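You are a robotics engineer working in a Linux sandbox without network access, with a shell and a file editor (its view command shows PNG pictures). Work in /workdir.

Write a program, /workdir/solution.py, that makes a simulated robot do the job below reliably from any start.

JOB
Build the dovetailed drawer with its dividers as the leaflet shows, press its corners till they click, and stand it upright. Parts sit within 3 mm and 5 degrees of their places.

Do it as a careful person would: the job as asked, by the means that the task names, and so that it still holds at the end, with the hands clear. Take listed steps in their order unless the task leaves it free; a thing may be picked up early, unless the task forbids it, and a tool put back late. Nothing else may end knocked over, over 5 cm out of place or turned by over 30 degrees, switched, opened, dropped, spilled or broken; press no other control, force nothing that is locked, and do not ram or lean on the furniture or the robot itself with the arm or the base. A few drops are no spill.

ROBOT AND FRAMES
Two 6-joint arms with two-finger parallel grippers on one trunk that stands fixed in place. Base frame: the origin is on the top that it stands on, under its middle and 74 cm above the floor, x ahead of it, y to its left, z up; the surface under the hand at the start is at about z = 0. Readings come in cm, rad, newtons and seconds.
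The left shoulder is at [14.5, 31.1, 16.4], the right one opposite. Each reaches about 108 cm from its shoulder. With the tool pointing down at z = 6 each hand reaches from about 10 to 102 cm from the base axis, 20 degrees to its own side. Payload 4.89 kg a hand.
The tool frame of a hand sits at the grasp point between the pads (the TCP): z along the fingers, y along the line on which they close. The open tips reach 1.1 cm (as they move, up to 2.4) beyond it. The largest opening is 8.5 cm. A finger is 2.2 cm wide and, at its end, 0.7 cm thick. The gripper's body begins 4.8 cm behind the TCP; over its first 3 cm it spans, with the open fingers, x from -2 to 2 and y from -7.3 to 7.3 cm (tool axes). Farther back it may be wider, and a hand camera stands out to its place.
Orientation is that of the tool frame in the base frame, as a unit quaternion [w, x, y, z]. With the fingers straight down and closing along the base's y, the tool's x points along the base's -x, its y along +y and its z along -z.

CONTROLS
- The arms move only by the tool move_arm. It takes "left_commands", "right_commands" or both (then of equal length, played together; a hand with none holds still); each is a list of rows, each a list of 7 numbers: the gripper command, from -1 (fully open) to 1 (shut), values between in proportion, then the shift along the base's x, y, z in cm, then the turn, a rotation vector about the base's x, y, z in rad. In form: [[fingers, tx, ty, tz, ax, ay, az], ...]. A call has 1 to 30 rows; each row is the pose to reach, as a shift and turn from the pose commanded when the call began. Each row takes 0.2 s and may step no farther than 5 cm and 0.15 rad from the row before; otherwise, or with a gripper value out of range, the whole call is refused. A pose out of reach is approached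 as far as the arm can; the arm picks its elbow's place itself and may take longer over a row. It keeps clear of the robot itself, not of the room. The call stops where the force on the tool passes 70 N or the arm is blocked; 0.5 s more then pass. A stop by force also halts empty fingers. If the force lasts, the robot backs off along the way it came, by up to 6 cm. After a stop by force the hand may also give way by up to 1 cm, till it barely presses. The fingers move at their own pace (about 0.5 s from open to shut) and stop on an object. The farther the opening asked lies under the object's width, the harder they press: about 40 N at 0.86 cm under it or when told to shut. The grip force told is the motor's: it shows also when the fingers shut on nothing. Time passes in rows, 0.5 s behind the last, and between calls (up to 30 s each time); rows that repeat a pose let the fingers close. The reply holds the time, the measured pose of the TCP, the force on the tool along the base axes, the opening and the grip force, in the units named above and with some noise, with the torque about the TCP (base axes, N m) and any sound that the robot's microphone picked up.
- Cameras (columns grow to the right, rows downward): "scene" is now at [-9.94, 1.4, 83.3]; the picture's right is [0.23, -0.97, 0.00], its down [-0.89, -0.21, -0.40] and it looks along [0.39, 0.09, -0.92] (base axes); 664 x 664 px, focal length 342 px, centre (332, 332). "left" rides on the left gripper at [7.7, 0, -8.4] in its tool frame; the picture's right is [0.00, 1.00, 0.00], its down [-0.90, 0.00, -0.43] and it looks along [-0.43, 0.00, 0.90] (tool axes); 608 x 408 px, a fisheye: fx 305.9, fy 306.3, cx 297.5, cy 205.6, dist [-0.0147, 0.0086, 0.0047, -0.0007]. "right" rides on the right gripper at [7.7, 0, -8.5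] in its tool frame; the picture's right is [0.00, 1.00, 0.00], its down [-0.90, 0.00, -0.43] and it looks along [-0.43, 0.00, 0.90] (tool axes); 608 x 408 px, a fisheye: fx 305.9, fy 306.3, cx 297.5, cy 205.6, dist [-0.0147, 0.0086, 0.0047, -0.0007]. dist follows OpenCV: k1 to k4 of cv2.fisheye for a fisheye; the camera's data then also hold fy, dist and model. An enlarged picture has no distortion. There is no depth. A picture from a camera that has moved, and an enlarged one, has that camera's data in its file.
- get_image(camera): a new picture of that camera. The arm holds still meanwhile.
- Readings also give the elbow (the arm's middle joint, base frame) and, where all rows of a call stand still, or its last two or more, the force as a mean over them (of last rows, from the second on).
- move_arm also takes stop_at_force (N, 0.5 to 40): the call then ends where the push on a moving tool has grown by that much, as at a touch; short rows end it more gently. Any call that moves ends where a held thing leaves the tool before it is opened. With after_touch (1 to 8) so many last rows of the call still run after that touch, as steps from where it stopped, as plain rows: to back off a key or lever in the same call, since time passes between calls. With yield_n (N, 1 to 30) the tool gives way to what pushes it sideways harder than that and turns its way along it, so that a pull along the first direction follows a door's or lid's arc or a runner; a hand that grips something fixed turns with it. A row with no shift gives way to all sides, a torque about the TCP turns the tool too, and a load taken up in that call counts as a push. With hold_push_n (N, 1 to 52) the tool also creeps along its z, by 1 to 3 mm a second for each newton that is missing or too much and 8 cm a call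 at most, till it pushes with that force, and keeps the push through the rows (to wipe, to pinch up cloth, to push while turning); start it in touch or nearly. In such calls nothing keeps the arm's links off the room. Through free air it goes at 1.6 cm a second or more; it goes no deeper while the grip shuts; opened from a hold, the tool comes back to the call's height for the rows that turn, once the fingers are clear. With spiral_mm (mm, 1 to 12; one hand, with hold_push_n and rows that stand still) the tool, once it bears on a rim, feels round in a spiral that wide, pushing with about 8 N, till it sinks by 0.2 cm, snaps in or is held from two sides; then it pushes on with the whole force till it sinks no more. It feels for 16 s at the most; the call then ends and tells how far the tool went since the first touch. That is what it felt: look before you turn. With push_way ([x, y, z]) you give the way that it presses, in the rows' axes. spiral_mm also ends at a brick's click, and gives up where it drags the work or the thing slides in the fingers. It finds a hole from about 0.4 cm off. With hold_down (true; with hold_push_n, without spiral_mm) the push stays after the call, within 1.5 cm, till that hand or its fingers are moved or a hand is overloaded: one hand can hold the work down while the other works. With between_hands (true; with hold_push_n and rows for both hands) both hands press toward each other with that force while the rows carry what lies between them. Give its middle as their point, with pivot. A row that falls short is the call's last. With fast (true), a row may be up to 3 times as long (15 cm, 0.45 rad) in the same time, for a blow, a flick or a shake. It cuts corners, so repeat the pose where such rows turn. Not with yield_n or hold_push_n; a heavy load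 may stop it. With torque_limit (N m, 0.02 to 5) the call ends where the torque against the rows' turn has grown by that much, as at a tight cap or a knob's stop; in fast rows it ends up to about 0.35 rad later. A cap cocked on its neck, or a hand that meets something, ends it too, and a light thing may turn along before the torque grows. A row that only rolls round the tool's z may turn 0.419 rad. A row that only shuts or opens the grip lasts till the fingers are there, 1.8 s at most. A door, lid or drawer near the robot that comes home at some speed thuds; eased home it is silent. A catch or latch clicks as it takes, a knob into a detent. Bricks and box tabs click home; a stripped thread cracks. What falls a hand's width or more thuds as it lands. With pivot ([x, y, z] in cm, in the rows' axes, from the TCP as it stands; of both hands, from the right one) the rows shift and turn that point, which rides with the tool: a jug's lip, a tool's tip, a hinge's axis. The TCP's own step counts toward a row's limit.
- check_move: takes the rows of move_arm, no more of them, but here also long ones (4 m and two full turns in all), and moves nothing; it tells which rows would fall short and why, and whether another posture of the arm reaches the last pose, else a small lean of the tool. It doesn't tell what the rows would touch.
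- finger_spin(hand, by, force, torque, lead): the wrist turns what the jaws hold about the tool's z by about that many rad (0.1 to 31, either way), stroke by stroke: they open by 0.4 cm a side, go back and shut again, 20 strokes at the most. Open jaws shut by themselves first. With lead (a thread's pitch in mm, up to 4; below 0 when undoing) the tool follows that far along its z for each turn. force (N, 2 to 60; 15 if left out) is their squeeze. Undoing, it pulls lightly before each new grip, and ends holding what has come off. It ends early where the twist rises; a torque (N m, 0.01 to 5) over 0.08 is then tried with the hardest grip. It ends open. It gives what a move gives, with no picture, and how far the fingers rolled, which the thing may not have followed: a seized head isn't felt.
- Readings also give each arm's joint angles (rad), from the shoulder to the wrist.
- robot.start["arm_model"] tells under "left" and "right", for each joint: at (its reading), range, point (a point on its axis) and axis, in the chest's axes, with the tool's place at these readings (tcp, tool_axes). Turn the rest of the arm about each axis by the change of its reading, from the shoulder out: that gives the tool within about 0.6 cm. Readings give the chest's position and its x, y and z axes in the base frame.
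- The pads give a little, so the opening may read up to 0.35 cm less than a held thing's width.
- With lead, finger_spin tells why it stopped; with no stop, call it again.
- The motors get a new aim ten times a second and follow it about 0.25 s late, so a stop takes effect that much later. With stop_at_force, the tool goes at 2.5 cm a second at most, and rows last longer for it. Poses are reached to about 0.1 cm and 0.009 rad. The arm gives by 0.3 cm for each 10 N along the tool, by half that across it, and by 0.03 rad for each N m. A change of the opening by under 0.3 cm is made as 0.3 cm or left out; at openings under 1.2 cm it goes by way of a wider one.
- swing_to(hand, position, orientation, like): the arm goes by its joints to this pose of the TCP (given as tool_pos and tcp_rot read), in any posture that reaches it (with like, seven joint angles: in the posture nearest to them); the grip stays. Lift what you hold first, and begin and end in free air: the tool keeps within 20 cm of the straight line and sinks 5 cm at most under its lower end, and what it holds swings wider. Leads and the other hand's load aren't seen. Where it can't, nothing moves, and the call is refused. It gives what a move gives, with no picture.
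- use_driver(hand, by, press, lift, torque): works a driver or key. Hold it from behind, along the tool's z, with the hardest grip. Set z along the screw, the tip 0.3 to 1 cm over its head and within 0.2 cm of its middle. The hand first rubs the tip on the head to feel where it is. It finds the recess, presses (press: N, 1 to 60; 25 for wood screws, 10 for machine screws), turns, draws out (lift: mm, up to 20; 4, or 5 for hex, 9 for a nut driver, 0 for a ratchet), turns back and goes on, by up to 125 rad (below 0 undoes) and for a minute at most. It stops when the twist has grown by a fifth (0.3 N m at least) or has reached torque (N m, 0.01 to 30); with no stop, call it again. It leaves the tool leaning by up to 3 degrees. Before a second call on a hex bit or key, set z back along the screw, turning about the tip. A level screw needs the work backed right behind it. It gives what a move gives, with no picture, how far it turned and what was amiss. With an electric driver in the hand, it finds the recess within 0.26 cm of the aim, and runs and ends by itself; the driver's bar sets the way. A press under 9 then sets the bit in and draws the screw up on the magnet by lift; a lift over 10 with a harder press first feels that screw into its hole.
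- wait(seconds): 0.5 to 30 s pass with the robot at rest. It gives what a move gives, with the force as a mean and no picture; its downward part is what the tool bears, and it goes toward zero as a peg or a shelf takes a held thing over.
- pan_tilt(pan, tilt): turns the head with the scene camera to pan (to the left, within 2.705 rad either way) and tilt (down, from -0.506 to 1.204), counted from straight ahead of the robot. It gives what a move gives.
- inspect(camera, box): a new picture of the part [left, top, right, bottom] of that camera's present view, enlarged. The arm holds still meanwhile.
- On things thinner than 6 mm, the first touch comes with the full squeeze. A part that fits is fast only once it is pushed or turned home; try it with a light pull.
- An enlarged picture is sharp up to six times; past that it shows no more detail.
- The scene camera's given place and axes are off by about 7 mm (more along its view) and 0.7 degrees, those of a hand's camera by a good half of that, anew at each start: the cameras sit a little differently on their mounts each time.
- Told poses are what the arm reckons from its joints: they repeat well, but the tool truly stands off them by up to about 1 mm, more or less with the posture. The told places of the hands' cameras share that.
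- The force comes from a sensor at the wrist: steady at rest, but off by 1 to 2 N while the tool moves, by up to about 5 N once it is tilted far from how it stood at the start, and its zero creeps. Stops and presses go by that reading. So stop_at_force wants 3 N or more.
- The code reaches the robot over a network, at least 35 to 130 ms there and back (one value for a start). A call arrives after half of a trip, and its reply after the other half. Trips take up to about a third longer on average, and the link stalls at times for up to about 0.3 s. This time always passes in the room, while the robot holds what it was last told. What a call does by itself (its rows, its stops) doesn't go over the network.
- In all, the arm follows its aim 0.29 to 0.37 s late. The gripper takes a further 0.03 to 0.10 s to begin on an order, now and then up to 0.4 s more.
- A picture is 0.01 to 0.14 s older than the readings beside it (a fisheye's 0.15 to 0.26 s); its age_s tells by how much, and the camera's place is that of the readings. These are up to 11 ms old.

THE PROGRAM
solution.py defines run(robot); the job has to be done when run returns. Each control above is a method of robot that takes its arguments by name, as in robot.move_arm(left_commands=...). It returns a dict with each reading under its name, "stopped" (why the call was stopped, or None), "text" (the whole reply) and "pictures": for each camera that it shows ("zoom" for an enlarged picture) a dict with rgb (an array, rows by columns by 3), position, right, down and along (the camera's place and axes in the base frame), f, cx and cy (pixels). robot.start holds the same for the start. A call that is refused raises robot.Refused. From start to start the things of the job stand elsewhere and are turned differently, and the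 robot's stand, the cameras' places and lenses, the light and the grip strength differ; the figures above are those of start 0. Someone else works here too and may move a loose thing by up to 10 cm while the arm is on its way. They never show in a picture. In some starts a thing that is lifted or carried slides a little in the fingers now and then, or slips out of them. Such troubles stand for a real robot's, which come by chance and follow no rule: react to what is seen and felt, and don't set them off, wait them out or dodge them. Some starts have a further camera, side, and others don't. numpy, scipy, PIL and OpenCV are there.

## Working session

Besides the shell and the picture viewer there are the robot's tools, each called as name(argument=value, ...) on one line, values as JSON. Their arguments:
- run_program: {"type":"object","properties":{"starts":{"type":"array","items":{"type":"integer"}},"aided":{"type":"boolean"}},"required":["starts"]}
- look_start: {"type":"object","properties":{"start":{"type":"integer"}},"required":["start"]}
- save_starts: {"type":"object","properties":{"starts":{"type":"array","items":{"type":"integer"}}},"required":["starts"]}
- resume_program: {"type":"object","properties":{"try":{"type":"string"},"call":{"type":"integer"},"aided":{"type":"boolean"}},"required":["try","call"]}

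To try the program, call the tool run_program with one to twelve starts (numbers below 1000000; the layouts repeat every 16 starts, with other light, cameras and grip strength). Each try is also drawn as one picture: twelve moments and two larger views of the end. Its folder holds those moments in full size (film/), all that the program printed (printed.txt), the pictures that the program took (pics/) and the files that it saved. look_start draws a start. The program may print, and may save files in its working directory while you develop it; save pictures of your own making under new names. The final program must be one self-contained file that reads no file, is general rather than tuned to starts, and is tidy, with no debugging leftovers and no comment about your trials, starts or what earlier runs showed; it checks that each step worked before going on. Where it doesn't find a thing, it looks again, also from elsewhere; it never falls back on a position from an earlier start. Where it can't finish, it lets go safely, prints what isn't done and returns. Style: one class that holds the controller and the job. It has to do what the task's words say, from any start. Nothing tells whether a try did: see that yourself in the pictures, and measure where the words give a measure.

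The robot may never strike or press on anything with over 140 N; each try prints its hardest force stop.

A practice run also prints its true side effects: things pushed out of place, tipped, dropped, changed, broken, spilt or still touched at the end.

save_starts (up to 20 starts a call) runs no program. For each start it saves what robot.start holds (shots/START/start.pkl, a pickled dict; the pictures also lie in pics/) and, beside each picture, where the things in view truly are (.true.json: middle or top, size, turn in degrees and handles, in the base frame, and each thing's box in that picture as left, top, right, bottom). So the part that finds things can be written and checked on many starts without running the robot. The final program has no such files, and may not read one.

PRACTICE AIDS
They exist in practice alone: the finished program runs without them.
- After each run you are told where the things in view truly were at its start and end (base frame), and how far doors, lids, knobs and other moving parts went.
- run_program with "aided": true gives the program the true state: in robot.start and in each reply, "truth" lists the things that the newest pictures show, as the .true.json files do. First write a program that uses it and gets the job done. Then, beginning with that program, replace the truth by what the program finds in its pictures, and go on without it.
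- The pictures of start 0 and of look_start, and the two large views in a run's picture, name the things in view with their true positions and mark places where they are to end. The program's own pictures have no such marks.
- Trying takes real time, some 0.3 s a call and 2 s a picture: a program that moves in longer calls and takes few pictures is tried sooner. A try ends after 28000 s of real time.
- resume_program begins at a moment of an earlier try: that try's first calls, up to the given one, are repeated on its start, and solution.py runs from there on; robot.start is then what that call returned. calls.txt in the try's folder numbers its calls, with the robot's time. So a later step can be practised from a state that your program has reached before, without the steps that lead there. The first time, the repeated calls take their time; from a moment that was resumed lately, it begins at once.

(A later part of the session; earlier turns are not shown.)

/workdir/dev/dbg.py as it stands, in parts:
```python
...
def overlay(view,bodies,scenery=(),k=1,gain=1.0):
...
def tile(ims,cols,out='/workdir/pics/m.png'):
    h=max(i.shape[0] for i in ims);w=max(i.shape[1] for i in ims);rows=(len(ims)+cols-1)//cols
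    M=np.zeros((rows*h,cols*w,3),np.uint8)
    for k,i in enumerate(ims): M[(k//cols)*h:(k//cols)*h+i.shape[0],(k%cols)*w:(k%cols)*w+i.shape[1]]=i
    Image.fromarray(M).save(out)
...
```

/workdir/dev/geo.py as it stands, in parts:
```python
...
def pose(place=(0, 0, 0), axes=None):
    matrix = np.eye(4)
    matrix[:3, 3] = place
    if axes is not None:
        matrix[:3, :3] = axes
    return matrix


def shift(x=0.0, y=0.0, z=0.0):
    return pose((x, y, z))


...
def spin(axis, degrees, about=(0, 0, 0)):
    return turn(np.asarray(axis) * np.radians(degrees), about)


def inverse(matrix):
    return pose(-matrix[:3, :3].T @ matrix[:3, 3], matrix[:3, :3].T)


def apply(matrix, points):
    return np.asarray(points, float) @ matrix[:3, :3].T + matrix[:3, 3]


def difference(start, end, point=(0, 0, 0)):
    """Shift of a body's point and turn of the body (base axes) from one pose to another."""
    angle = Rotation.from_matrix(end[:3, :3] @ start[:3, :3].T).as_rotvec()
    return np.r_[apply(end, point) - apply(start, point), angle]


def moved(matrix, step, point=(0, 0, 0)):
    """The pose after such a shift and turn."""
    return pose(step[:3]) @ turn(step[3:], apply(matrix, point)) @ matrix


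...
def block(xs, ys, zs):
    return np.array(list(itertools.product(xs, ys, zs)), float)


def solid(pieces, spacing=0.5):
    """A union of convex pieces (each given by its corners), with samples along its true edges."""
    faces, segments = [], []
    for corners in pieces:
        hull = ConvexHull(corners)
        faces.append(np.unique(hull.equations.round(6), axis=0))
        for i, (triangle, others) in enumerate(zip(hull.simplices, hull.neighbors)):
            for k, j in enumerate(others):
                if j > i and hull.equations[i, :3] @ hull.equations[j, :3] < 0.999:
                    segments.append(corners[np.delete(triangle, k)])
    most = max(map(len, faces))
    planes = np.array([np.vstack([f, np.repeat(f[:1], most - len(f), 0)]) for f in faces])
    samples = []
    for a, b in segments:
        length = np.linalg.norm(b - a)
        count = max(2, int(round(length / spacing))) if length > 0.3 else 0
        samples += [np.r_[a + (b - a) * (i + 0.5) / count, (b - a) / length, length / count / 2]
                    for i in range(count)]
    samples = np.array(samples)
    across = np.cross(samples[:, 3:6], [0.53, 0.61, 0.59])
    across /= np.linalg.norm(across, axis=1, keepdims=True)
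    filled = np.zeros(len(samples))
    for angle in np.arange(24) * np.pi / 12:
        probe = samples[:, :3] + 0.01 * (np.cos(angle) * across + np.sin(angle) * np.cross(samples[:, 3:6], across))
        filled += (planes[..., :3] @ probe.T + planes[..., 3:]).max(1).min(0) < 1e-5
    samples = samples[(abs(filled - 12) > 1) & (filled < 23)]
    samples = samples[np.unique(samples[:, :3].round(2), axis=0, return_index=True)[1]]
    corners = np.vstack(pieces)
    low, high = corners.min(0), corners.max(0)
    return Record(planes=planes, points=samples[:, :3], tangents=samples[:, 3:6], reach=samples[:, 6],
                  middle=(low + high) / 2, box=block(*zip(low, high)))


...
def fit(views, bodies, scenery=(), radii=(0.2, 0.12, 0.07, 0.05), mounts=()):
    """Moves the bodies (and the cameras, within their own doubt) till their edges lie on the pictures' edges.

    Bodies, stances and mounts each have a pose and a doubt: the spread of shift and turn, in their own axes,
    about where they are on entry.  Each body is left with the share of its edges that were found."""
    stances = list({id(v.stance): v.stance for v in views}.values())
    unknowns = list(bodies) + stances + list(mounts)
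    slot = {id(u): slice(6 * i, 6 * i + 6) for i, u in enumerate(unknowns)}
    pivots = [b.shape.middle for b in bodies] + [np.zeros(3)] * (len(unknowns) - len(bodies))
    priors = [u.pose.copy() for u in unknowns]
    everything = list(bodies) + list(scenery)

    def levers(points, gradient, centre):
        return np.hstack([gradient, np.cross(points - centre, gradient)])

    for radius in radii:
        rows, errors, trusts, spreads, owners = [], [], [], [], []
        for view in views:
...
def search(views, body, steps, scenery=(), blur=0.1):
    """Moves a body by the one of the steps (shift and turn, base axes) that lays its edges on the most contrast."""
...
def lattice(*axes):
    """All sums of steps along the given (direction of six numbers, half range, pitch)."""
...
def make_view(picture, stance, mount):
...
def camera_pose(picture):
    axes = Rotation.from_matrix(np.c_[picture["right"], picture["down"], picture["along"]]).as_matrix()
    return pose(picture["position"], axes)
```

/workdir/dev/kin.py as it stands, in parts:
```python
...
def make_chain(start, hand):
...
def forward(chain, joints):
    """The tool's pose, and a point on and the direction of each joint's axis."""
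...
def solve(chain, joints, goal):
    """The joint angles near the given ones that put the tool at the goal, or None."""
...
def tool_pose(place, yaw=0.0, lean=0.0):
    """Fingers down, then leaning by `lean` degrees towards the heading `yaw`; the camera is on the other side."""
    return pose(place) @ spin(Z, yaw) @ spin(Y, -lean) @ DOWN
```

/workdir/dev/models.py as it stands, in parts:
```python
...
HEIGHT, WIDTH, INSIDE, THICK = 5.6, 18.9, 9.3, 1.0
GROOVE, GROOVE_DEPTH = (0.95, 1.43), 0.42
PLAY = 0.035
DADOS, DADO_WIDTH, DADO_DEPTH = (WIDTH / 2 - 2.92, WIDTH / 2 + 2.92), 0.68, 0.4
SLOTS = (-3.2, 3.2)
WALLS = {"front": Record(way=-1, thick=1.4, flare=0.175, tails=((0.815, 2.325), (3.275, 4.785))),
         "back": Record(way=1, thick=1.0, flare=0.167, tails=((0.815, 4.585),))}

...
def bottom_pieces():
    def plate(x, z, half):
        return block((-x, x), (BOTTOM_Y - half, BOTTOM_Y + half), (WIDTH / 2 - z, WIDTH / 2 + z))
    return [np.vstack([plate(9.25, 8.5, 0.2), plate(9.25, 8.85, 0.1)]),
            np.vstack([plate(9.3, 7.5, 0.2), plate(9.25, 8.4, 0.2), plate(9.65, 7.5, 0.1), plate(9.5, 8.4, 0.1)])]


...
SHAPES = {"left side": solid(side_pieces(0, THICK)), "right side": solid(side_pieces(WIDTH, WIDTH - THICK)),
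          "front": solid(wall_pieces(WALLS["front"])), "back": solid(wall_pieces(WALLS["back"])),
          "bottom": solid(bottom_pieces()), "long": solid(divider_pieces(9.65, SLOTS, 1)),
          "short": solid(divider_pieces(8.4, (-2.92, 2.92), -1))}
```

```bash
cd /workdir/dev; cat > t4.py <<'EOF'
import pickle,re
from kin import *
st=pickle.load(open('../shots/0/start.pkl','rb'))
ch={h:make_chain(st,h) for h in ('left','right')}
data=pickle.load(open('../runs/009_start0/reach.pkl','rb'))
def seg(a,b,n=12): return a+(b-a)*np.linspace(0,1,n)[:,None]
def dist(A,B): return np.linalg.norm(A[:,None]-B[None],axis=2).min()
T0={'left':tool_pose([38,15,30]),'right':tool_pose([35,-20,25])}
q0={'left':np.array([0.374,-0.222,1.887,1.665,1.571,0.374]),'right':np.array([0.272,-0.354,2.107,1.751,1.573,0.272])}
out=[]
for h,T,t in data:
    d=difference(T0[h],T); q=q0[h]
    m=re.search(r'short by ([\d.]+) cm',t)
    if m and 'body' not in t: continue
    frac=1-float(m.group(1))/np.linalg.norm(d[:3]) if m else 1
    for s in np.linspace(0,frac,8)[1:]:
        q=solve(ch[h],q,moved(T0[h],d*s))
        if q is None: break
    if q is None: print('no ik',t);continue
    tool,p,a=forward(ch[h],q)
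    out.append((h,bool(m),q,tool,p,a))
pickle.dump(out,open('reach2.pkl','wb'))
for h,bad,q,tool,p,a in out:
    if bad:
        up=seg(p[1],p[2]+a[1]*np.dot(p[1]-p[2],a[1])); base=seg(p[0]*[1,1,0],p[0]); sh=seg(p[0],p[1])
        w=seg(p[4],p[5]); g=seg(p[5],tool[:3,3]); cam=apply(tool,[[7.7,0,-8.4]]); pole=seg(np.array([0,0,0.]),np.array([0,0,60.]),40)
        print(h[0],np.round(tool[:3,3]),np.round(q[1:5],2),' '.join('%s%4.1f'%(n,dist(A,B)) for n,A,B in [('uw',up,w),('ug',up,g),('uc',up,cam),('sw',sh,w),('sg',sh,g),('bg',base,g),('pw',pole,w),('p3',pole,seg(p[3],p[4]))]))
EOF
python3 t4.py | awk 'NR%3==0'
```

```text
l [27. 10. 14.] [-0.48  2.77  2.79  1.09] uw14.3 ug24.9 uc20.9 sw15.4 sg24.9 bg30.4 pw28.2 p328.8
l [19. -3. 11.] [0.27 2.08 2.21 2.33] uw34.2 ug45.7 uc48.1 sw41.5 sg47.2 bg46.9 pw 1.6 p3 1.6
l [27. 19. 15.] [-1.05  2.76  1.89  0.94] uw14.6 ug17.0 uc12.1 sw14.8 sg17.0 bg25.2 pw31.3 p331.3
l [21. 14. 14.] [-0.36  2.78  3.    1.94] uw14.2 ug26.2 uc22.9 sw15.2 sg25.9 bg27.7 pw20.8 p325.2
l [29. 17. 16.] [-0.73  2.76  2.55  1.24] uw14.6 ug23.1 uc17.4 sw15.8 sg23.1 bg28.3 pw29.8 p329.8
l [35. 19. 12.] [-0.5   2.77  2.35  0.81] uw14.2 ug21.8 uc20.8 sw15.3 sg21.8 bg29.1 pw37.3 p337.3
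l [29. 14. 13.] [-0.15  2.77  3.32  1.78] uw14.2 ug27.8 uc25.3 sw15.3 sg27.8 bg30.0 pw24.5 p324.8
l [27. 23. 18.] [-1.15  2.67  1.85  1.17] uw17.6 ug17.8 uc10.8 sw17.8 sg17.8 bg25.5 pw30.4 p330.4
l [21. 19. 14.] [-0.52  2.77  2.68  2.1 ] uw14.3 ug24.3 uc20.9 sw15.4 sg23.7 bg24.9 pw22.8 p326.6
l [29. 23. 16.] [-1.05  2.76  2.2   1.28] uw14.7 ug19.5 uc12.5 sw15.7 sg19.5 bg25.3 pw29.9 p329.9
l [33. 25. 15.] [-1.03  2.76  1.98  0.98] uw14.6 ug17.8 uc12.8 sw15.1 sg17.8 bg25.6 pw33.9 p333.9
l [29. 19. 13.] [-0.32  2.78  3.05  1.97] uw14.1 ug26.4 uc23.3 sw15.1 sg26.0 bg27.7 pw25.3 p325.4
l [24. -6. 12.] [0.46 2.35 3.58 2.32] uw27.9 ug38.8 uc43.7 sw31.7 sg44.0 bg44.5 pw 7.4 p3 8.2
l [29. 11. 17.] [-0.56  2.77  2.79  1.06] uw14.4 ug25.0 uc20.4 sw15.5 sg25.0 bg30.6 pw29.0 p329.4
l [21. -1. 13.] [0.24 2.13 2.23 2.48] uw33.3 ug44.6 uc46.7 sw39.8 sg45.7 bg45.6 pw 2.5 p3 2.7
l [24.  1. 13.] [0.27 2.39 3.06 2.47] uw26.7 ug39.2 uc41.9 sw30.0 sg41.2 bg41.5 pw 8.9 p310.2
l [33.  9. 15.] [-0.08  2.77  3.51  1.29] uw14.2 ug28.1 uc26.7 sw15.3 sg28.6 bg32.8 pw27.8 p327.9
l [28. 17. 18.] [-0.85  2.76  2.51  1.28] uw14.7 ug22.9 uc16.6 sw15.9 sg22.9 bg28.0 pw28.8 p329.1
l [19. 10. 12.] [0.16 2.63 3.06 2.56] uw19.3 ug31.9 uc33.8 sw21.0 sg31.6 bg31.9 pw12.1 p320.0
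l [31. 17. 18.] [-0.74  2.76  2.63  1.23] uw14.6 ug23.9 uc18.2 sw15.8 sg23.9 bg29.0 pw29.8 p329.8
l [24.  7. 12.] [0.2  2.36 2.48 2.58] uw27.6 ug39.2 uc41.1 sw31.2 sg39.2 bg39.2 pw 9.1 p3 9.7
l [32. 16. 17.] [-0.45  2.77  3.04  1.46] uw14.4 ug26.7 uc22.5 sw15.6 sg26.7 bg30.3 pw28.2 p328.2
l [30. 26. 16.] [-0.83  2.6   1.25  0.9 ] uw15.9 ug14.2 uc11.6 sw15.9 sg14.2 bg24.6 pw42.7 p342.7
l [27. 21. 19.] [-1.12  2.76  2.23  1.33] uw14.8 ug19.8 uc12.6 sw15.9 sg19.8 bg25.4 pw29.2 p329.2
l [32. 25. 17.] [-1.07  2.67  1.54  0.84] uw16.8 ug16.7 uc11.1 sw16.8 sg16.7 bg25.8 pw36.0 p336.0
l [29. 20. 18.] [-0.76  2.77  2.67  1.62] uw14.5 ug23.9 uc18.2 sw15.6 sg23.9 bg27.1 pw28.1 p328.2
l [34. 23. 17.] [-1.02  2.76  2.13  0.96] uw14.6 ug19.5 uc13.6 sw15.6 sg19.5 bg26.9 pw33.1 p333.1
l [30. 19. 15.] [-0.24  2.78  3.21  2.06] uw14.2 ug27.4 uc25.1 sw15.2 sg26.9 bg28.3 pw24.7 p324.8
l [17. 20.  3.] [-0.39  2.77  2.38  1.57] uw14.2 ug20.8 uc15.4 sw15.3 sg20.8 bg24.7 pw25.7 p326.3
l [23. 27.  7.] [-0.66  2.72  2.06  1.57] uw15.9 ug18.5 uc10.8 sw16.6 sg18.5 bg22.8 pw31.0 p331.0
l [22. 28. 13.] [-0.86  2.62  1.76  1.57] uw18.8 ug16.2 uc 9.6 sw18.8 sg16.2 bg21.0 pw30.8 p330.8
l [27. 32.  7.] [-0.66  2.73  2.07  1.57] uw15.9 ug18.4 uc11.0 sw16.5 sg18.4 bg22.8 pw34.7 p334.7
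l [24. 32. 13.] [-0.87  2.62  1.75  1.57] uw18.8 ug16.1 uc 9.9 sw18.8 sg16.1 bg21.0 pw33.3 p333.3
l [29. 39.  5.] [-0.56  2.77  2.21  1.57] uw14.2 ug18.8 uc13.2 sw15.1 sg18.8 bg23.1 pw40.0 p340.0
l [26. 38. 11.] [-0.89  2.66  1.76  1.57] uw17.4 ug15.4 uc10.3 sw17.4 sg15.4 bg20.4 pw37.5 p337.5
l [24. 39. 15.] [-1.04  2.58  1.54  1.57] uw17.9 ug12.5 uc10.8 sw17.9 sg12.5 bg18.3 pw36.7 p336.7
l [25. 58.  3.] [-0.43  2.77  2.35  1.57] uw14.2 ug20.4 uc20.3 sw15.3 sg20.4 bg24.4 pw52.8 p352.4
l [19. 30. 10.] [-0.6   2.58  1.6   1.6 ] uw18.7 ug13.9 uc 9.3 sw18.7 sg13.9 bg17.7 pw35.0 p335.0
l [21. 36.  8.] [-0.56  2.63  1.67  1.71] uw17.7 ug14.6 uc10.0 sw17.6 sg14.3 bg15.6 pw39.7 p339.7
l [22. 43. 13.] [-0.72  2.56  1.57  1.76] uw19.5 ug14.6 uc14.0 sw19.4 sg13.8 bg15.9 pw43.1 p343.1
l [17. 35.  3.] [-0.14  2.64  1.76  1.75] uw17.9 ug16.0 uc10.2 sw17.8 sg15.5 bg12.4 pw42.6 p342.6
l [19. 40. 10.] [-0.51  2.57  1.54  1.82] uw18.8 ug14.2 uc12.6 sw18.6 sg12.8 bg13.3 pw43.8 p343.8
r [ 20. -25.   9.] [-0.73  2.7   1.97  1.57] uw16.9 ug17.9 uc10.5 sw17.3 sg17.9 bg22.4 pw29.2 p329.2
r [ 23. -28.  11.] [-0.82  2.65  1.83  1.57] uw18.3 ug16.9 uc 9.7 sw18.3 sg16.9 bg21.6 pw31.1 p331.1
r [ 26. -31.   6.] [-0.61  2.75  2.14  1.57] uw15.0 ug18.6 uc11.3 sw15.8 sg18.6 bg22.9 pw34.2 p334.2
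r [ 25. -32.  12.] [-0.83  2.64  1.81  1.57] uw18.5 ug16.7 uc10.0 sw18.5 sg16.7 bg21.4 pw33.7 p333.7
r [ 24. -33.  14.] [-0.95  2.59  1.64  1.57] uw18.7 ug14.5 uc 9.7 sw18.7 sg14.5 bg19.7 pw33.4 p333.4
r [ 26. -37.  11.] [-0.85  2.67  1.82  1.57] uw17.5 ug16.2 uc10.4 sw17.5 sg16.2 bg21.0 pw37.1 p337.1
r [ 18. -26.   7.] [-0.8   2.77  1.97  1.57] uw14.2 ug15.7 uc22.5 sw14.2 sg15.7 bg20.6 pw29.0 p329.0
r [ 21. -30.   9.] [-0.96  2.73  1.77  1.57] uw14.5 ug13.7 uc20.3 sw14.5 sg13.7 bg19.1 pw30.8 p330.8
r [ 23. -30.  14.] [-0.87  2.59  1.72  1.57] uw19.8 ug16.3 uc20.1 sw19.8 sg16.3 bg21.1 pw32.1 p332.1
r [ 25. -36.   8.] [-0.9   2.75  1.86  1.57] uw14.0 ug14.4 uc22.1 sw14.0 sg14.4 bg19.7 pw35.1 p335.1
r [ 24. -37.  11.] [-0.98  2.68  1.7   1.57] uw15.8 ug13.6 uc20.9 sw15.8 sg13.6 bg19.1 pw35.7 p335.7
```

```bash
cd /workdir/dev; python3 - <<'EOF'
import re
s=open('geo.py').read()
s=s.replace('''def solid(pieces, spacing=0.5):
    """A union of convex pieces (each given by its corners), with samples along its true edges."""
    faces, segments = [], []
    for corners in pieces:
        hull = ConvexHull(corners)
        faces.append(np.unique(hull.equations.round(6), axis=0))
        for i,''','''def bulk(pieces):
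    """A union of convex pieces, each given by its corners."""
    faces = [np.unique(ConvexHull(corners).equations.round(6), axis=0) for corners in pieces]
    most = max(map(len, faces))
    corners = np.vstack(pieces)
    low, high = corners.min(0), corners.max(0)
    return Record(planes=np.array([np.vstack([f, np.repeat(f[:1], most - len(f), 0)]) for f in faces]),
                  middle=(low + high) / 2, box=block(*zip(low, high)))


def distance(shape, points):
    """How far points (in the shape's frame) are outside it; an underestimate off its corners."""
    return (shape.planes[..., :3] @ points.T + shape.planes[..., 3:]).max(1).min(0)


def solid(pieces, spacing=0.5):
    """A bulk with samples along its true edges, to be found in pictures."""
    shape, segments = bulk(pieces), []
    for corners in pieces:
        hull = ConvexHull(corners)
        for i,''')
s=s.replace('''    most = max(map(len, faces))
    planes = np.array([np.vstack([f, np.repeat(f[:1], most - len(f), 0)]) for f in faces])
    samples = []''','''    samples = []''')
s=s.replace("(planes[..., :3] @ probe.T + planes[..., 3:]).max(1).min(0) < 1e-5","distance(shape, probe) < 1e-5")
s=s.replace('''    corners = np.vstack(pieces)
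    low, high = corners.min(0), corners.max(0)
    return Record(planes=planes, points=samples[:, :3], tangents=samples[:, 3:6], reach=samples[:, 6],
                  middle=(low + high) / 2, box=block(*zip(low, high)))
''','''    shape.points, shape.tangents, shape.reach = samples[:, :3], samples[:, 3:6], samples[:, 6]
    return shape
''')
s=s.replace("priors = [u.pose.copy() for u in unknowns]","priors = [getattr(u, \"told\", u.pose) for u in unknowns]")
open('geo.py','w').write(s)
s=open('models.py').read()
s=s.replace('GROOVE, GROOVE_DEPTH = (0.95, 1.43), 0.42\nPLAY = 0.035','GROOVE, GROOVE_DEPTH = (0.94, 1.43), 0.42\nPLAY = 0.03')
s=s.replace('WIDTH / 2 - 2.92, WIDTH / 2 + 2.92), 0.68','WIDTH / 2 - 2.89, WIDTH / 2 + 2.89), 0.67').replace('(-2.92, 2.92)','(-2.89, 2.89)')
s=s.replace('flare=0.175, tails=((0.815, 2.325), (3.275, 4.785))','flare=0.2, tails=((0.82, 2.32), (3.28, 4.78))').replace('flare=0.167, tails=((0.815, 4.585),)','flare=0.19, tails=((0.815, 4.585),)')
s=s.replace('plate(9.25, 8.5, 0.2), plate(9.25, 8.85, 0.1)','plate(9.05, 8.45, 0.2), plate(9.05, 8.85, 0.08)')
s=s.replace('plate(9.3, 7.5, 0.2), plate(9.25, 8.4, 0.2), plate(9.65, 7.5, 0.1), plate(9.5, 8.4, 0.1)','plate(9.4, 7.3, 0.2), plate(9.25, 8.45, 0.2), plate(9.65, 7.3, 0.08), plate(9.47, 8.45, 0.08)')
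open('models.py','w').write(s)
EOF
cat > ctl.py <<'EOF'
from geo import *
from kin import *
from models import *
import dbg
E=np.eye(6)
HANDS=("left","right")
def tip_reach(opening):
    return 2.4 - 5.7 + np.sqrt(5.7 ** 2 - max(opening / 2 - 0.63, 0) ** 2)
def gripper_pieces(opening):
    tip, half = tip_reach(opening), opening / 2
    pieces = [block((-3.8, 3.8), (-4.3, 4.3), (-14.2, -6.3)), block((-2, 2), (-3.7, 3.7), (-6.3, -4.8))]
    for s in (-1, 1):
        root = block((-1.5, 1.5), (s * (half - 0.05), s * (half + 2.2)), [tip - 3.8])
        pieces += [np.vstack([root, block((-1.2, 1.2), (s * (half - 0.05), s * (half + 0.9)), [tip + 0.1])]),
                   np.vstack([root, block((-2, 2), (s * 0.5, s * 6.5), [-6.5])])]
    return pieces
class Ctl:
    def __init__(s, robot):
        s.robot, s.now = robot, robot.start
        s.chain = {h: make_chain(robot.start, h) for h in HANDS}
        s.aim = {h: s.tool(h) for h in HANDS}
        s.jaw = {h: -1.0 if s.now[h+'_gripper_width']>8.3 else 1.0 if s.now[h+'_grasp_force']>10 else 1-s.now[h+'_gripper_width']/4.25 for h in HANDS}
        s.mount = {h: Record(pose=np.eye(4), doubt=[.4, .4, .7] + [.007] * 3) for h in HANDS}
        s.eye = {'left': pose([7.75,0,-8.45],np.array([[0,1,0],[-0.903,0,-0.4297],[-0.4297,0,0.903]]).T)}; s.eye['right']=s.eye['left']
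        s.lens = dict(f=305.9,fy=306.3,cx=297.5,cy=205.6,dist=[-0.0147, 0.0086, 0.0047, -0.0007])
        s.n=0
    def tool(s, h):
        w, x, y, z = s.now[h + "_tcp_rot"]
        return pose(s.now[h + "_tool_pos"], Rotation.from_quat([x, y, z, w]).as_matrix())
    def log(s,h,t=''):
        r=s.now
        extra={k:v for k,v in r.items() if not k.startswith(('left_','right_','chest','head','text','pictures','clock','stopped','truth')) and 'joints allow' not in k}
        print(f"{r['clock']:6.1f} {h[0]} {t} p{r[h+'_tool_pos']} e{np.round(difference(s.aim[h],s.tool(h))*[1,1,1,1e3,1e3,1e3],2).tolist()[:3]} F{r[h+'_force']} T{r[h+'_ft_torque']} w{r[h+'_gripper_width']} g{r[h+'_grasp_force']}",r['stopped'] or '',extra or '')
    def move(s, h, *goals, pace=3.5, turn_pace=0.12, rest=0, tag='', **options):
        path, last = [], s.aim[h]
        for goal in goals:
            step = difference(last, goal)
            count = int(max(np.linalg.norm(step[:3]) / pace, np.linalg.norm(step[3:]) / turn_pace) + 0.999) or 1
            path += [moved(last, step * (i + 1) / count) for i in range(count)]
            last = goal
        path += [last] * rest
        for k in range(0, len(path), 24):
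            rows = [[s.jaw[h]] + difference(s.aim[h], p).tolist() for p in path[k:k + 24]]
            s.now = s.robot.move_arm(**{h + "_commands": rows}, **options)
            s.aim[h] = path[k:k + 24][-1]
            s.log(h,tag)
            if s.now["stopped"] or (np.linalg.norm(s.aim[h][:3,3]-s.tool(h)[:3,3])>.25 and np.linalg.norm(s.now[h+'_force'])<5):
                s.aim[h] = s.tool(h)
                return False
        return True
    def fingers(s, h, opening):
        s.jaw[h] = float(np.clip(1 - opening / 4.25, -1, 1))
        s.move(h, s.aim[h], tag='fingers')
        return s.now[h + "_gripper_width"]
    def wait(s,h,t=.5):
        s.now=s.robot.wait(seconds=t); s.log(h,'wait')
    def view(s, h, points, margin=8):
        local = apply(inverse(s.tool(h) @ s.eye[h] @ s.mount[h].pose), points)
        radius = np.hypot(local[:, 0], local[:, 1])
        angle = np.arctan2(radius, local[:, 2])
        bent = angle * np.polyval(list(s.lens["dist"][::-1]) + [1], angle ** 2) / np.maximum(radius, 1e-9)
        pixels = local[:, :2] * bent[:, None] * s.lens["f"] + [s.lens["cx"], s.lens["cy"]]
        middle, half = (pixels.max(0) + pixels.min(0)) / 2, np.maximum(np.ptp(pixels, axis=0) / 2 + margin, 50)
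        box = np.clip([middle - half, middle + half], 0, [608, 408]).astype(int).ravel().tolist()
        picture = s.robot.inspect(camera=h, box=box)["pictures"]["zoom"]
        told = camera_pose(picture)
        view = make_view(picture, Record(pose=told, told=told, doubt=[.01] * 3 + [.0003] * 3), s.mount[h])
        view.screens = [Record(shape=bulk(gripper_pieces(s.now[k + "_gripper_width"])), pose=s.tool(k)) for k in HANDS]
        return view
    def show(s,views,bodies,name='',scenery=()):
        s.n+=1
        dbg.tile([dbg.overlay(v,bodies,scenery,gain=float(np.clip(110/v.image.mean(),1,2.5))) for v in views],min(len(views),3),f'o{s.n:02d}_{name}.png')
        for b in bodies: print('   fit',s.n,name,getattr(b,'name',''),np.round(apply(b.pose,b.shape.middle),3),np.round(np.degrees(Rotation.from_matrix(b.pose[:3,:3]).as_rotvec()),2),'share %.2f'%b.share,b.seen,np.round(b.spread,3))
    def calibrate(s,h,side,yaws=(-80,0,80)):
        c=apply(side.pose,side.shape.middle); views=[]
        for place,yaw in [((0,0),y) for y in yaws]+[((-4,10 if h=='left' else -10),yaws[1]),((2,-10 if h=='left' else 6),yaws[1])]:
            s.move(h,tool_pose([c[0]+place[0],c[1]+place[1],22],yaw),rest=2)
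            v=s.view(h,apply(side.pose,side.shape.box),20)
            if place!=(0,0): v.stance.doubt=[.03]*3+[.0005]*3
            probe=Record(shape=side.shape,pose=side.pose)
            search([v],probe,lattice((E[0],1.5,.25),(E[1],1.5,.25),(E[2],1,.5),(E[5],.04,.02)),blur=.3)
            v.stance.pose=side.pose@inverse(probe.pose)@v.stance.pose
            views.append(v)
        side.doubt=[2,2,.02,.004,.004,.1]
        s.mount[h].told=np.eye(4)
        fit(views,[side],mounts=[s.mount[h]],radii=(.35,.25,.15,.1,.06))
        s.show(views,[side],'cal')
        print('mount',h,np.round(difference(np.eye(4),s.mount[h].pose),4).tolist())
        for v in views: print('  stance',np.round(difference(v.stance.told,v.stance.pose),4))
def lay(name,c,yaw,R,z):
    s=SHAPES[name]; T=spin(Z,yaw)@R; T[:3,3]=0
    m=apply(T,s.middle); T[:3,3]=np.array([c[0],c[1],z])-m
    return Record(shape=s,pose=T,name=name)
EOF
cd ..; cat > solution.py <<'EOF'
import sys,os,pickle,itertools
sys.path.insert(0,'/workdir/dev')
from ctl import *
def run(robot):
    s=Ctl(robot); I=np.eye(4)
    side=lay('left side',[31.9,9.3],156,I,.7)
    s.move('right',tool_pose([35,-12,26]))
    s.move('right',tool_pose([35,9,26]))
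    s.calibrate('right',side)
    s.move('right',tool_pose([35,-30,30]),tool_pose([32,-55,30]))
    s.calibrate('left',side)
    h='left'
    # finger reach by touching the bare top
    for w,lean in ((7,0),(5.6,0),(0,0),(5.6,-45)):
        s.move(h,tool_pose([42,56,8],0,lean)); s.fingers(h,w); s.move(h,tool_pose([42,56,3],0,lean),rest=2)
        s.move(h,tool_pose([42,56,.5],0,lean),pace=.15,stop_at_force=4,tag='touch'); s.wait(h)
        s.move(h,shift(z=4)@s.aim[h],rest=2,tag='up')
    s.move(h,tool_pose([40,40,15]))
    pickle.dump((s.mount,side),open('/workdir/dev/state0.pkl','wb'))
EOF
```

```text
(no output)
```

run_program(starts=[0])

```text
start 0: the program ran to its end; ended at 88 s after 48 calls; force stops 0; side effects: none; picture: runs/010_start0/film.png
truly, at the start (base frame, cm): left drawer side middle [31.9, 9.3, 0.7], turned 156.0 degrees; drawer bottom middle [45.2, -27.3, 9.9], turned 101.0 degrees; long divider middle [21.2, -14.1, 2.9], turned 13.0 degrees; short divider middle [22.8, -21.5, 2.9], turned 13.0 degrees; long divider middle [22.0, -17.8, 2.9], turned 13.0 degrees; short divider middle [23.7, -25.2, 2.9], turned 13.0 degrees; drawer front middle [30.4, 31.5, 1.5], turned -86.0 degrees; drawer back middle [29.2, 40.9, 0.5], turned -84.0 degrees; right drawer side middle [25.7, 57.0, 0.5], turned 140.0 degrees; drawer leaflet middle [62.9, 20.1, 13.3], turned -76.0 degrees; bottom holder middle [45.0, -27.3, 1.7], turned 11.0 degrees; carpenter pencil middle [70.0, 52.0, 0.4], turned 75.0 degrees; board holder middle [22.4, -19.6, 1.4], turned -77.0 degrees
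truly, at the end (base frame, cm): left drawer side middle [31.9, 9.3, 0.7], turned 156.0 degrees; drawer bottom middle [45.2, -27.3, 9.9], turned 101.0 degrees; long divider middle [21.2, -14.1, 2.9], turned 13.0 degrees; short divider middle [22.8, -21.5, 2.9], turned 13.0 degrees; long divider middle [22.0, -17.8, 2.9], turned 13.0 degrees; short divider middle [23.7, -25.2, 2.9], turned 13.0 degrees; drawer front middle [30.4, 31.5, 1.5], turned -86.0 degrees; drawer back middle [29.2, 40.9, 0.5], turned -84.0 degrees; right drawer side middle [17.3, 54.7, 0.5], turned 137.0 degrees; drawer leaflet middle [62.9, 20.1, 13.3], turned -76.0 degrees; carpenter pencil middle [70.0, 52.0, 0.4], turned 75.0 degrees; bottom holder middle [45.0, -27.3, 1.7], turned 11.0 degrees
 -0.1, 0.04] F[0.6, 1.0, -0.7] T[-0.12, 0.07, -0.02] w7.03 g0.1  
  61.8 l fingers p[41.92, 55.89, 8.04] e[-0.08, -0.11, 0.04] F[0.6, 1.2, -0.6] T[-0.15, 0.07, -0.01] w5.62 g0.1  
  63.2 l  p[41.95, 55.91, 2.97] e[-0.05, -0.09, -0.03] F[-0.1, 0.5, -0.7] T[-0.06, -0.01, 0.01] w5.62 g0.1  
  65.7 l touch p[41.98, 55.95, 2.01] e[-0.02, -0.05, 1.51] F[0.6, 0.6, 0.3] T[-0.06, 0.06, 0.0] w5.62 g0.0 stopped in row 9 (left hand): the force on the tool changed by as much as was asked; the commanded pose now lies on the row's line, as far along as the tool got 
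  66.7 l wait p[41.98, 55.94, 2.01] e[0.0, -0.01, 0.0] F[0.7, 0.3, -0.1] T[-0.01, 0.08, 0.01] w5.62 g0.0  
  68.2 l up p[41.95, 55.91, 6.02] e[-0.03, -0.04, 0.01] F[-0.9, 0.1, -0.6] T[0.01, -0.12, -0.02] w5.62 g0.0  
  69.1 l  p[41.95, 56.0, 7.97] e[-0.05, 0.0, -0.03] F[-0.1, 0.7, -0.9] T[-0.1, -0.02, 0.0] w5.62 g0.1  
  70.6 l fingers p[41.96, 55.97, 7.95] e[-0.04, -0.03, -0.05] F[0.0, 0.9, -1.0] T[-0.11, -0.01, -0.01] w0.0 g32.2  
  72.0 l  p[42.01, 55.99, 2.96] e[0.01, -0.01, -0.04] F[-0.3, 0.3, -0.2] T[-0.02, -0.05, 0.01] w0.0 g32.6  
  73.9 l touch p[42.01, 56.0, 2.4] e[0.01, 0.0, 1.9] F[0.0, 0.4, 0.1] T[-0.04, -0.01, -0.01] w0.0 g32.8 stopped in row 6 (left hand): the force on the tool changed by as much as was asked; the commanded pose now lies on the row's line, as far along as the tool got 
  75.0 l wait p[42.01, 56.0, 2.4] e[0.0, 0.0, 0.0] F[0.0, 0.6, -0.1] T[-0.06, -0.02, 0.0] w0.0 g31.8  
  76.5 l up p[42.0, 55.99, 6.37] e[-0.01, -0.01, -0.03] F[-0.3, 1.4, -0.8] T[-0.19, -0.05, -0.03] w0.0 g32.7  
  78.5 l  p[41.96, 56.01, 8.03] e[-0.04, 0.01, 0.03] F[-0.8, 0.9, -0.3] T[-0.12, -0.04, 0.12] w0.0 g32.2  
  79.8 l fingers p[41.96, 56.01, 8.02] e[-0.04, 0.01, 0.02] F[-0.6, 1.2, -0.3] T[-0.15, -0.02, 0.14] w5.59 g0.0  
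  81.3 l  p[41.95, 56.01, 3.0] e[-0.05, 0.01, 0.0] F[-0.8, 1.2, 0.6] T[-0.15, -0.13, 0.17] w5.59 g0.0  
  83.5 l touch p[41.94, 56.02, 2.19] e[-0.06, 0.02, 1.69] F[-1.6, 1.1, 0.2] T[-0.17, -0.12, 0.16] w5.59 g0.2 stopped in row 8 (left hand): the force on the tool changed by as much as was asked; the commanded pose now lies on the row's line, as far along as the tool got 
  84.5 l wait p[41.94, 56.02, 2.19] e[0.0, 0.0, 0.0] F[-1.4, 1.1, -0.1] T[-0.17, -0.1, 0.17] w5.59 g0.0  
  86.0 l up p[41.93, 56.0, 6.21] e[-0.01, -0.02, 0.02] F[-1.2, 2.0, -0.9] T[-0.23, -0.02, 0.22] w5.59 g0.1  
  88.1 l  p[40.02, 40.01, 15.0] e[0.02, 0.01, 0.0] F[-0.5, 1.1, -0.5] T[-0.14, -0.05, -0.02] w5.59 g0.1
```

```bash
cd /workdir; cut -c1-260 runs/010_start0/printed.txt
```

```text
   1.9 r  p[35.02, -12.01, 26.07] e[0.02, -0.01, 0.07] F[0.3, 0.1, 0.2] T[-0.02, 0.05, 0.01] w8.51 g0.0  
   3.8 r  p[34.95, 9.02, 25.97] e[-0.05, 0.02, -0.03] F[-0.1, 0.1, 0.1] T[0.0, 0.0, -0.01] w8.51 g0.0  
   7.3 r  p[31.93, 9.31, 22.07] e[0.03, 0.01, 0.07] F[0.0, -0.1, 0.4] T[0.03, 0.0, 0.01] w8.51 g0.0  
  11.0 r  p[31.9, 9.3, 21.97] e[0.0, 0.0, -0.03] F[0.1, 0.1, 0.0] T[0.01, 0.01, 0.01] w8.51 g0.0  
  14.8 r  p[31.89, 9.29, 22.0] e[-0.01, -0.01, 0.0] F[-0.3, 0.0, 0.1] T[0.02, -0.03, 0.0] w8.51 g0.1  
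  18.5 r  p[27.94, -0.67, 22.07] e[0.04, 0.03, 0.07] F[-0.2, 0.2, 0.0] T[-0.03, -0.03, -0.01] w8.51 g0.1  
  20.8 r  p[33.95, 15.26, 21.93] e[0.05, -0.04, -0.07] F[-0.2, -0.2, -0.2] T[0.02, -0.04, 0.02] w8.51 g0.0  
   fit 1 cal left side [31.93   9.294  0.7  ] [-3.0000e-02 -2.0000e-01  1.5635e+02] share 0.86 1420 [0.01  0.009 0.02  0.002 0.002 0.003]
mount right [-0.3938, 0.127, -0.0206, 0.0032, -0.0032, 0.0053]
  stance [-0.0001  0.0024 -0.0002  0.      0.     -0.0001]
  stance [ 0.003   0.0018 -0.0013  0.     -0.0001  0.0001]
  stance [-0.0023  0.0006 -0.0009 -0.      0.      0.0001]
  stance [ 0.002  -0.0189  0.0224  0.0001  0.     -0.0003]
  stance [-0.0079 -0.0243 -0.0005 -0.0003  0.0001 -0.0002]
  27.5 r  p[31.93, -54.98, 29.94] e[-0.07, 0.02, -0.06] F[-0.1, 0.4, 0.0] T[-0.06, -0.03, 0.01] w8.51 g0.0  
  31.8 l  p[31.91, 9.25, 21.99] e[-0.02, -0.04, -0.01] F[0.3, 0.9, -0.9] T[-0.11, 0.04, 0.0] w8.51 g0.0  
  35.5 l  p[31.9, 9.25, 22.03] e[-0.03, -0.04, 0.03] F[-0.3, 0.8, -0.3] T[-0.11, -0.04, -0.01] w8.51 g0.1  
  39.3 l  p[31.89, 9.25, 21.98] e[-0.04, -0.04, -0.02] F[-0.3, 0.7, 0.3] T[-0.09, -0.04, 0.0] w8.51 g0.0  
  43.2 l  p[27.91, 19.3, 21.98] e[-0.02, 0.01, -0.02] F[-0.2, -0.3, -0.8] T[0.05, -0.04, -0.01] w8.51 g0.0  
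  45.7 l  p[33.88, -0.71, 22.02] e[-0.05, -0.0, 0.02] F[0.4, 0.5, 0.3] T[-0.08, 0.07, -0.01] w8.51 g0.0  
   fit 2 cal left side [31.837  9.276  0.699] [-1.0000e-02 -1.5000e-01  1.5642e+02] share 0.87 1400 [0.01  0.009 0.02  0.002 0.002 0.002]
mount left [-0.0607, 0.0452, -0.8288, 0.004, 0.0001, -0.0024]
  stance [-0.0037  0.0051 -0.0063  0.0002  0.0001 -0.0001]
  stance [ 0.011  -0.0043  0.0006 -0.0001 -0.0003  0.0001]
  stance [-0.0056 -0.0028 -0.0001 -0.0001  0.0001  0.0001]
  stance [-0.0078  0.0126  0.0185  0.      0.     -0.0001]
  stance [-0.0074  0.0054  0.0346  0.0003  0.0001 -0.0002]
  51.8 l  p[41.97, 56.0, 7.96] e[-0.03, 0.0, -0.04] F[-0.2, 0.6, -0.6] T[-0.07, -0.05, 0.0] w8.51 g0.1  
  52.9 l fingers p[41.97, 55.99, 7.96] e[-0.03, -0.01, -0.04] F[-0.3, 0.5, -0.8] T[-0.06, -0.07, 0.0] w7.03 g0.1  
  54.4 l  p[42.01, 56.03, 3.02] e[0.01, 0.03, 0.02] F[-0.3, 0.1, 0.2] T[-0.01, -0.04, 0.0] w7.03 g0.0  
  57.3 l touch p[42.04, 56.05, 1.62] e[0.04, 0.05, 1.12] F[-0.2, -0.1, 0.4] T[0.02, -0.06, 0.01] w7.03 g0.1 stopped in row 12 (left hand): the force on the tool changed by as much as was asked; the commanded pose now lies on the row's line, as far along as the
  58.3 l wait p[42.04, 56.05, 1.62] e[0.0, 0.0, 0.0] F[-0.2, -0.2, 0.2] T[0.03, -0.05, 0.01] w7.03 g0.1  
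  59.8 l up p[42.0, 56.02, 5.65] e[-0.04, -0.03, 0.03] F[0.1, 0.8, -0.8] T[-0.1, 0.02, -0.02] w7.03 g0.1  
  60.7 l  p[41.92, 55.9, 8.04] e[-0.08, -0.1, 0.04] F[0.6, 1.0, -0.7] T[-0.12, 0.07, -0.02] w7.03 g0.1  
  61.8 l fingers p[41.92, 55.89, 8.04] e[-0.08, -0.11, 0.04] F[0.6, 1.2, -0.6] T[-0.15, 0.07, -0.01] w5.62 g0.1  
  63.2 l  p[41.95, 55.91, 2.97] e[-0.05, -0.09, -0.03] F[-0.1, 0.5, -0.7] T[-0.06, -0.01, 0.01] w5.62 g0.1  
  65.7 l touch p[41.98, 55.95, 2.01] e[-0.02, -0.05, 1.51] F[0.6, 0.6, 0.3] T[-0.06, 0.06, 0.0] w5.62 g0.0 stopped in row 9 (left hand): the force on the tool changed by as much as was asked; the commanded pose now lies on the row's line, as far along as the t
  66.7 l wait p[41.98, 55.94, 2.01] e[0.0, -0.01, 0.0] F[0.7, 0.3, -0.1] T[-0.01, 0.08, 0.01] w5.62 g0.0  
  68.2 l up p[41.95, 55.91, 6.02] e[-0.03, -0.04, 0.01] F[-0.9, 0.1, -0.6] T[0.01, -0.12, -0.02] w5.62 g0.0  
  69.1 l  p[41.95, 56.0, 7.97] e[-0.05, 0.0, -0.03] F[-0.1, 0.7, -0.9] T[-0.1, -0.02, 0.0] w5.62 g0.1  
  70.6 l fingers p[41.96, 55.97, 7.95] e[-0.04, -0.03, -0.05] F[0.0, 0.9, -1.0] T[-0.11, -0.01, -0.01] w0.0 g32.2  
  72.0 l  p[42.01, 55.99, 2.96] e[0.01, -0.01, -0.04] F[-0.3, 0.3, -0.2] T[-0.02, -0.05, 0.01] w0.0 g32.6  
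  73.9 l touch p[42.01, 56.0, 2.4] e[0.01, 0.0, 1.9] F[0.0, 0.4, 0.1] T[-0.04, -0.01, -0.01] w0.0 g32.8 stopped in row 6 (left hand): the force on the tool changed by as much as was asked; the commanded pose now lies on the row's line, as far along as the tool
  75.0 l wait p[42.01, 56.0, 2.4] e[0.0, 0.0, 0.0] F[0.0, 0.6, -0.1] T[-0.06, -0.02, 0.0] w0.0 g31.8  
  76.5 l up p[42.0, 55.99, 6.37] e[-0.01, -0.01, -0.03] F[-0.3, 1.4, -0.8] T[-0.19, -0.05, -0.03] w0.0 g32.7  
  78.5 l  p[41.96, 56.01, 8.03] e[-0.04, 0.01, 0.03] F[-0.8, 0.9, -0.3] T[-0.12, -0.04, 0.12] w0.0 g32.2  
  79.8 l fingers p[41.96, 56.01, 8.02] e[-0.04, 0.01, 0.02] F[-0.6, 1.2, -0.3] T[-0.15, -0.02, 0.14] w5.59 g0.0  
  81.3 l  p[41.95, 56.01, 3.0] e[-0.05, 0.01, 0.0] F[-0.8, 1.2, 0.6] T[-0.15, -0.13, 0.17] w5.59 g0.0  
  83.5 l touch p[41.94, 56.02, 2.19] e[-0.06, 0.02, 1.69] F[-1.6, 1.1, 0.2] T[-0.17, -0.12, 0.16] w5.59 g0.2 stopped in row 8 (left hand): the force on the tool changed by as much as was asked; the commanded pose now lies on the row's line, as far along as the
  84.5 l wait p[41.94, 56.02, 2.19] e[0.0, 0.0, 0.0] F[-1.4, 1.1, -0.1] T[-0.17, -0.1, 0.17] w5.59 g0.0  
  86.0 l up p[41.93, 56.0, 6.21] e[-0.01, -0.02, 0.02] F[-1.2, 2.0, -0.9] T[-0.23, -0.02, 0.22] w5.59 g0.1  
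  88.1 l  p[40.02, 40.01, 15.0] e[0.02, 0.01, 0.0] F[-0.5, 1.1, -0.5] T[-0.14, -0.05, -0.02] w5.59 g0.1  
```

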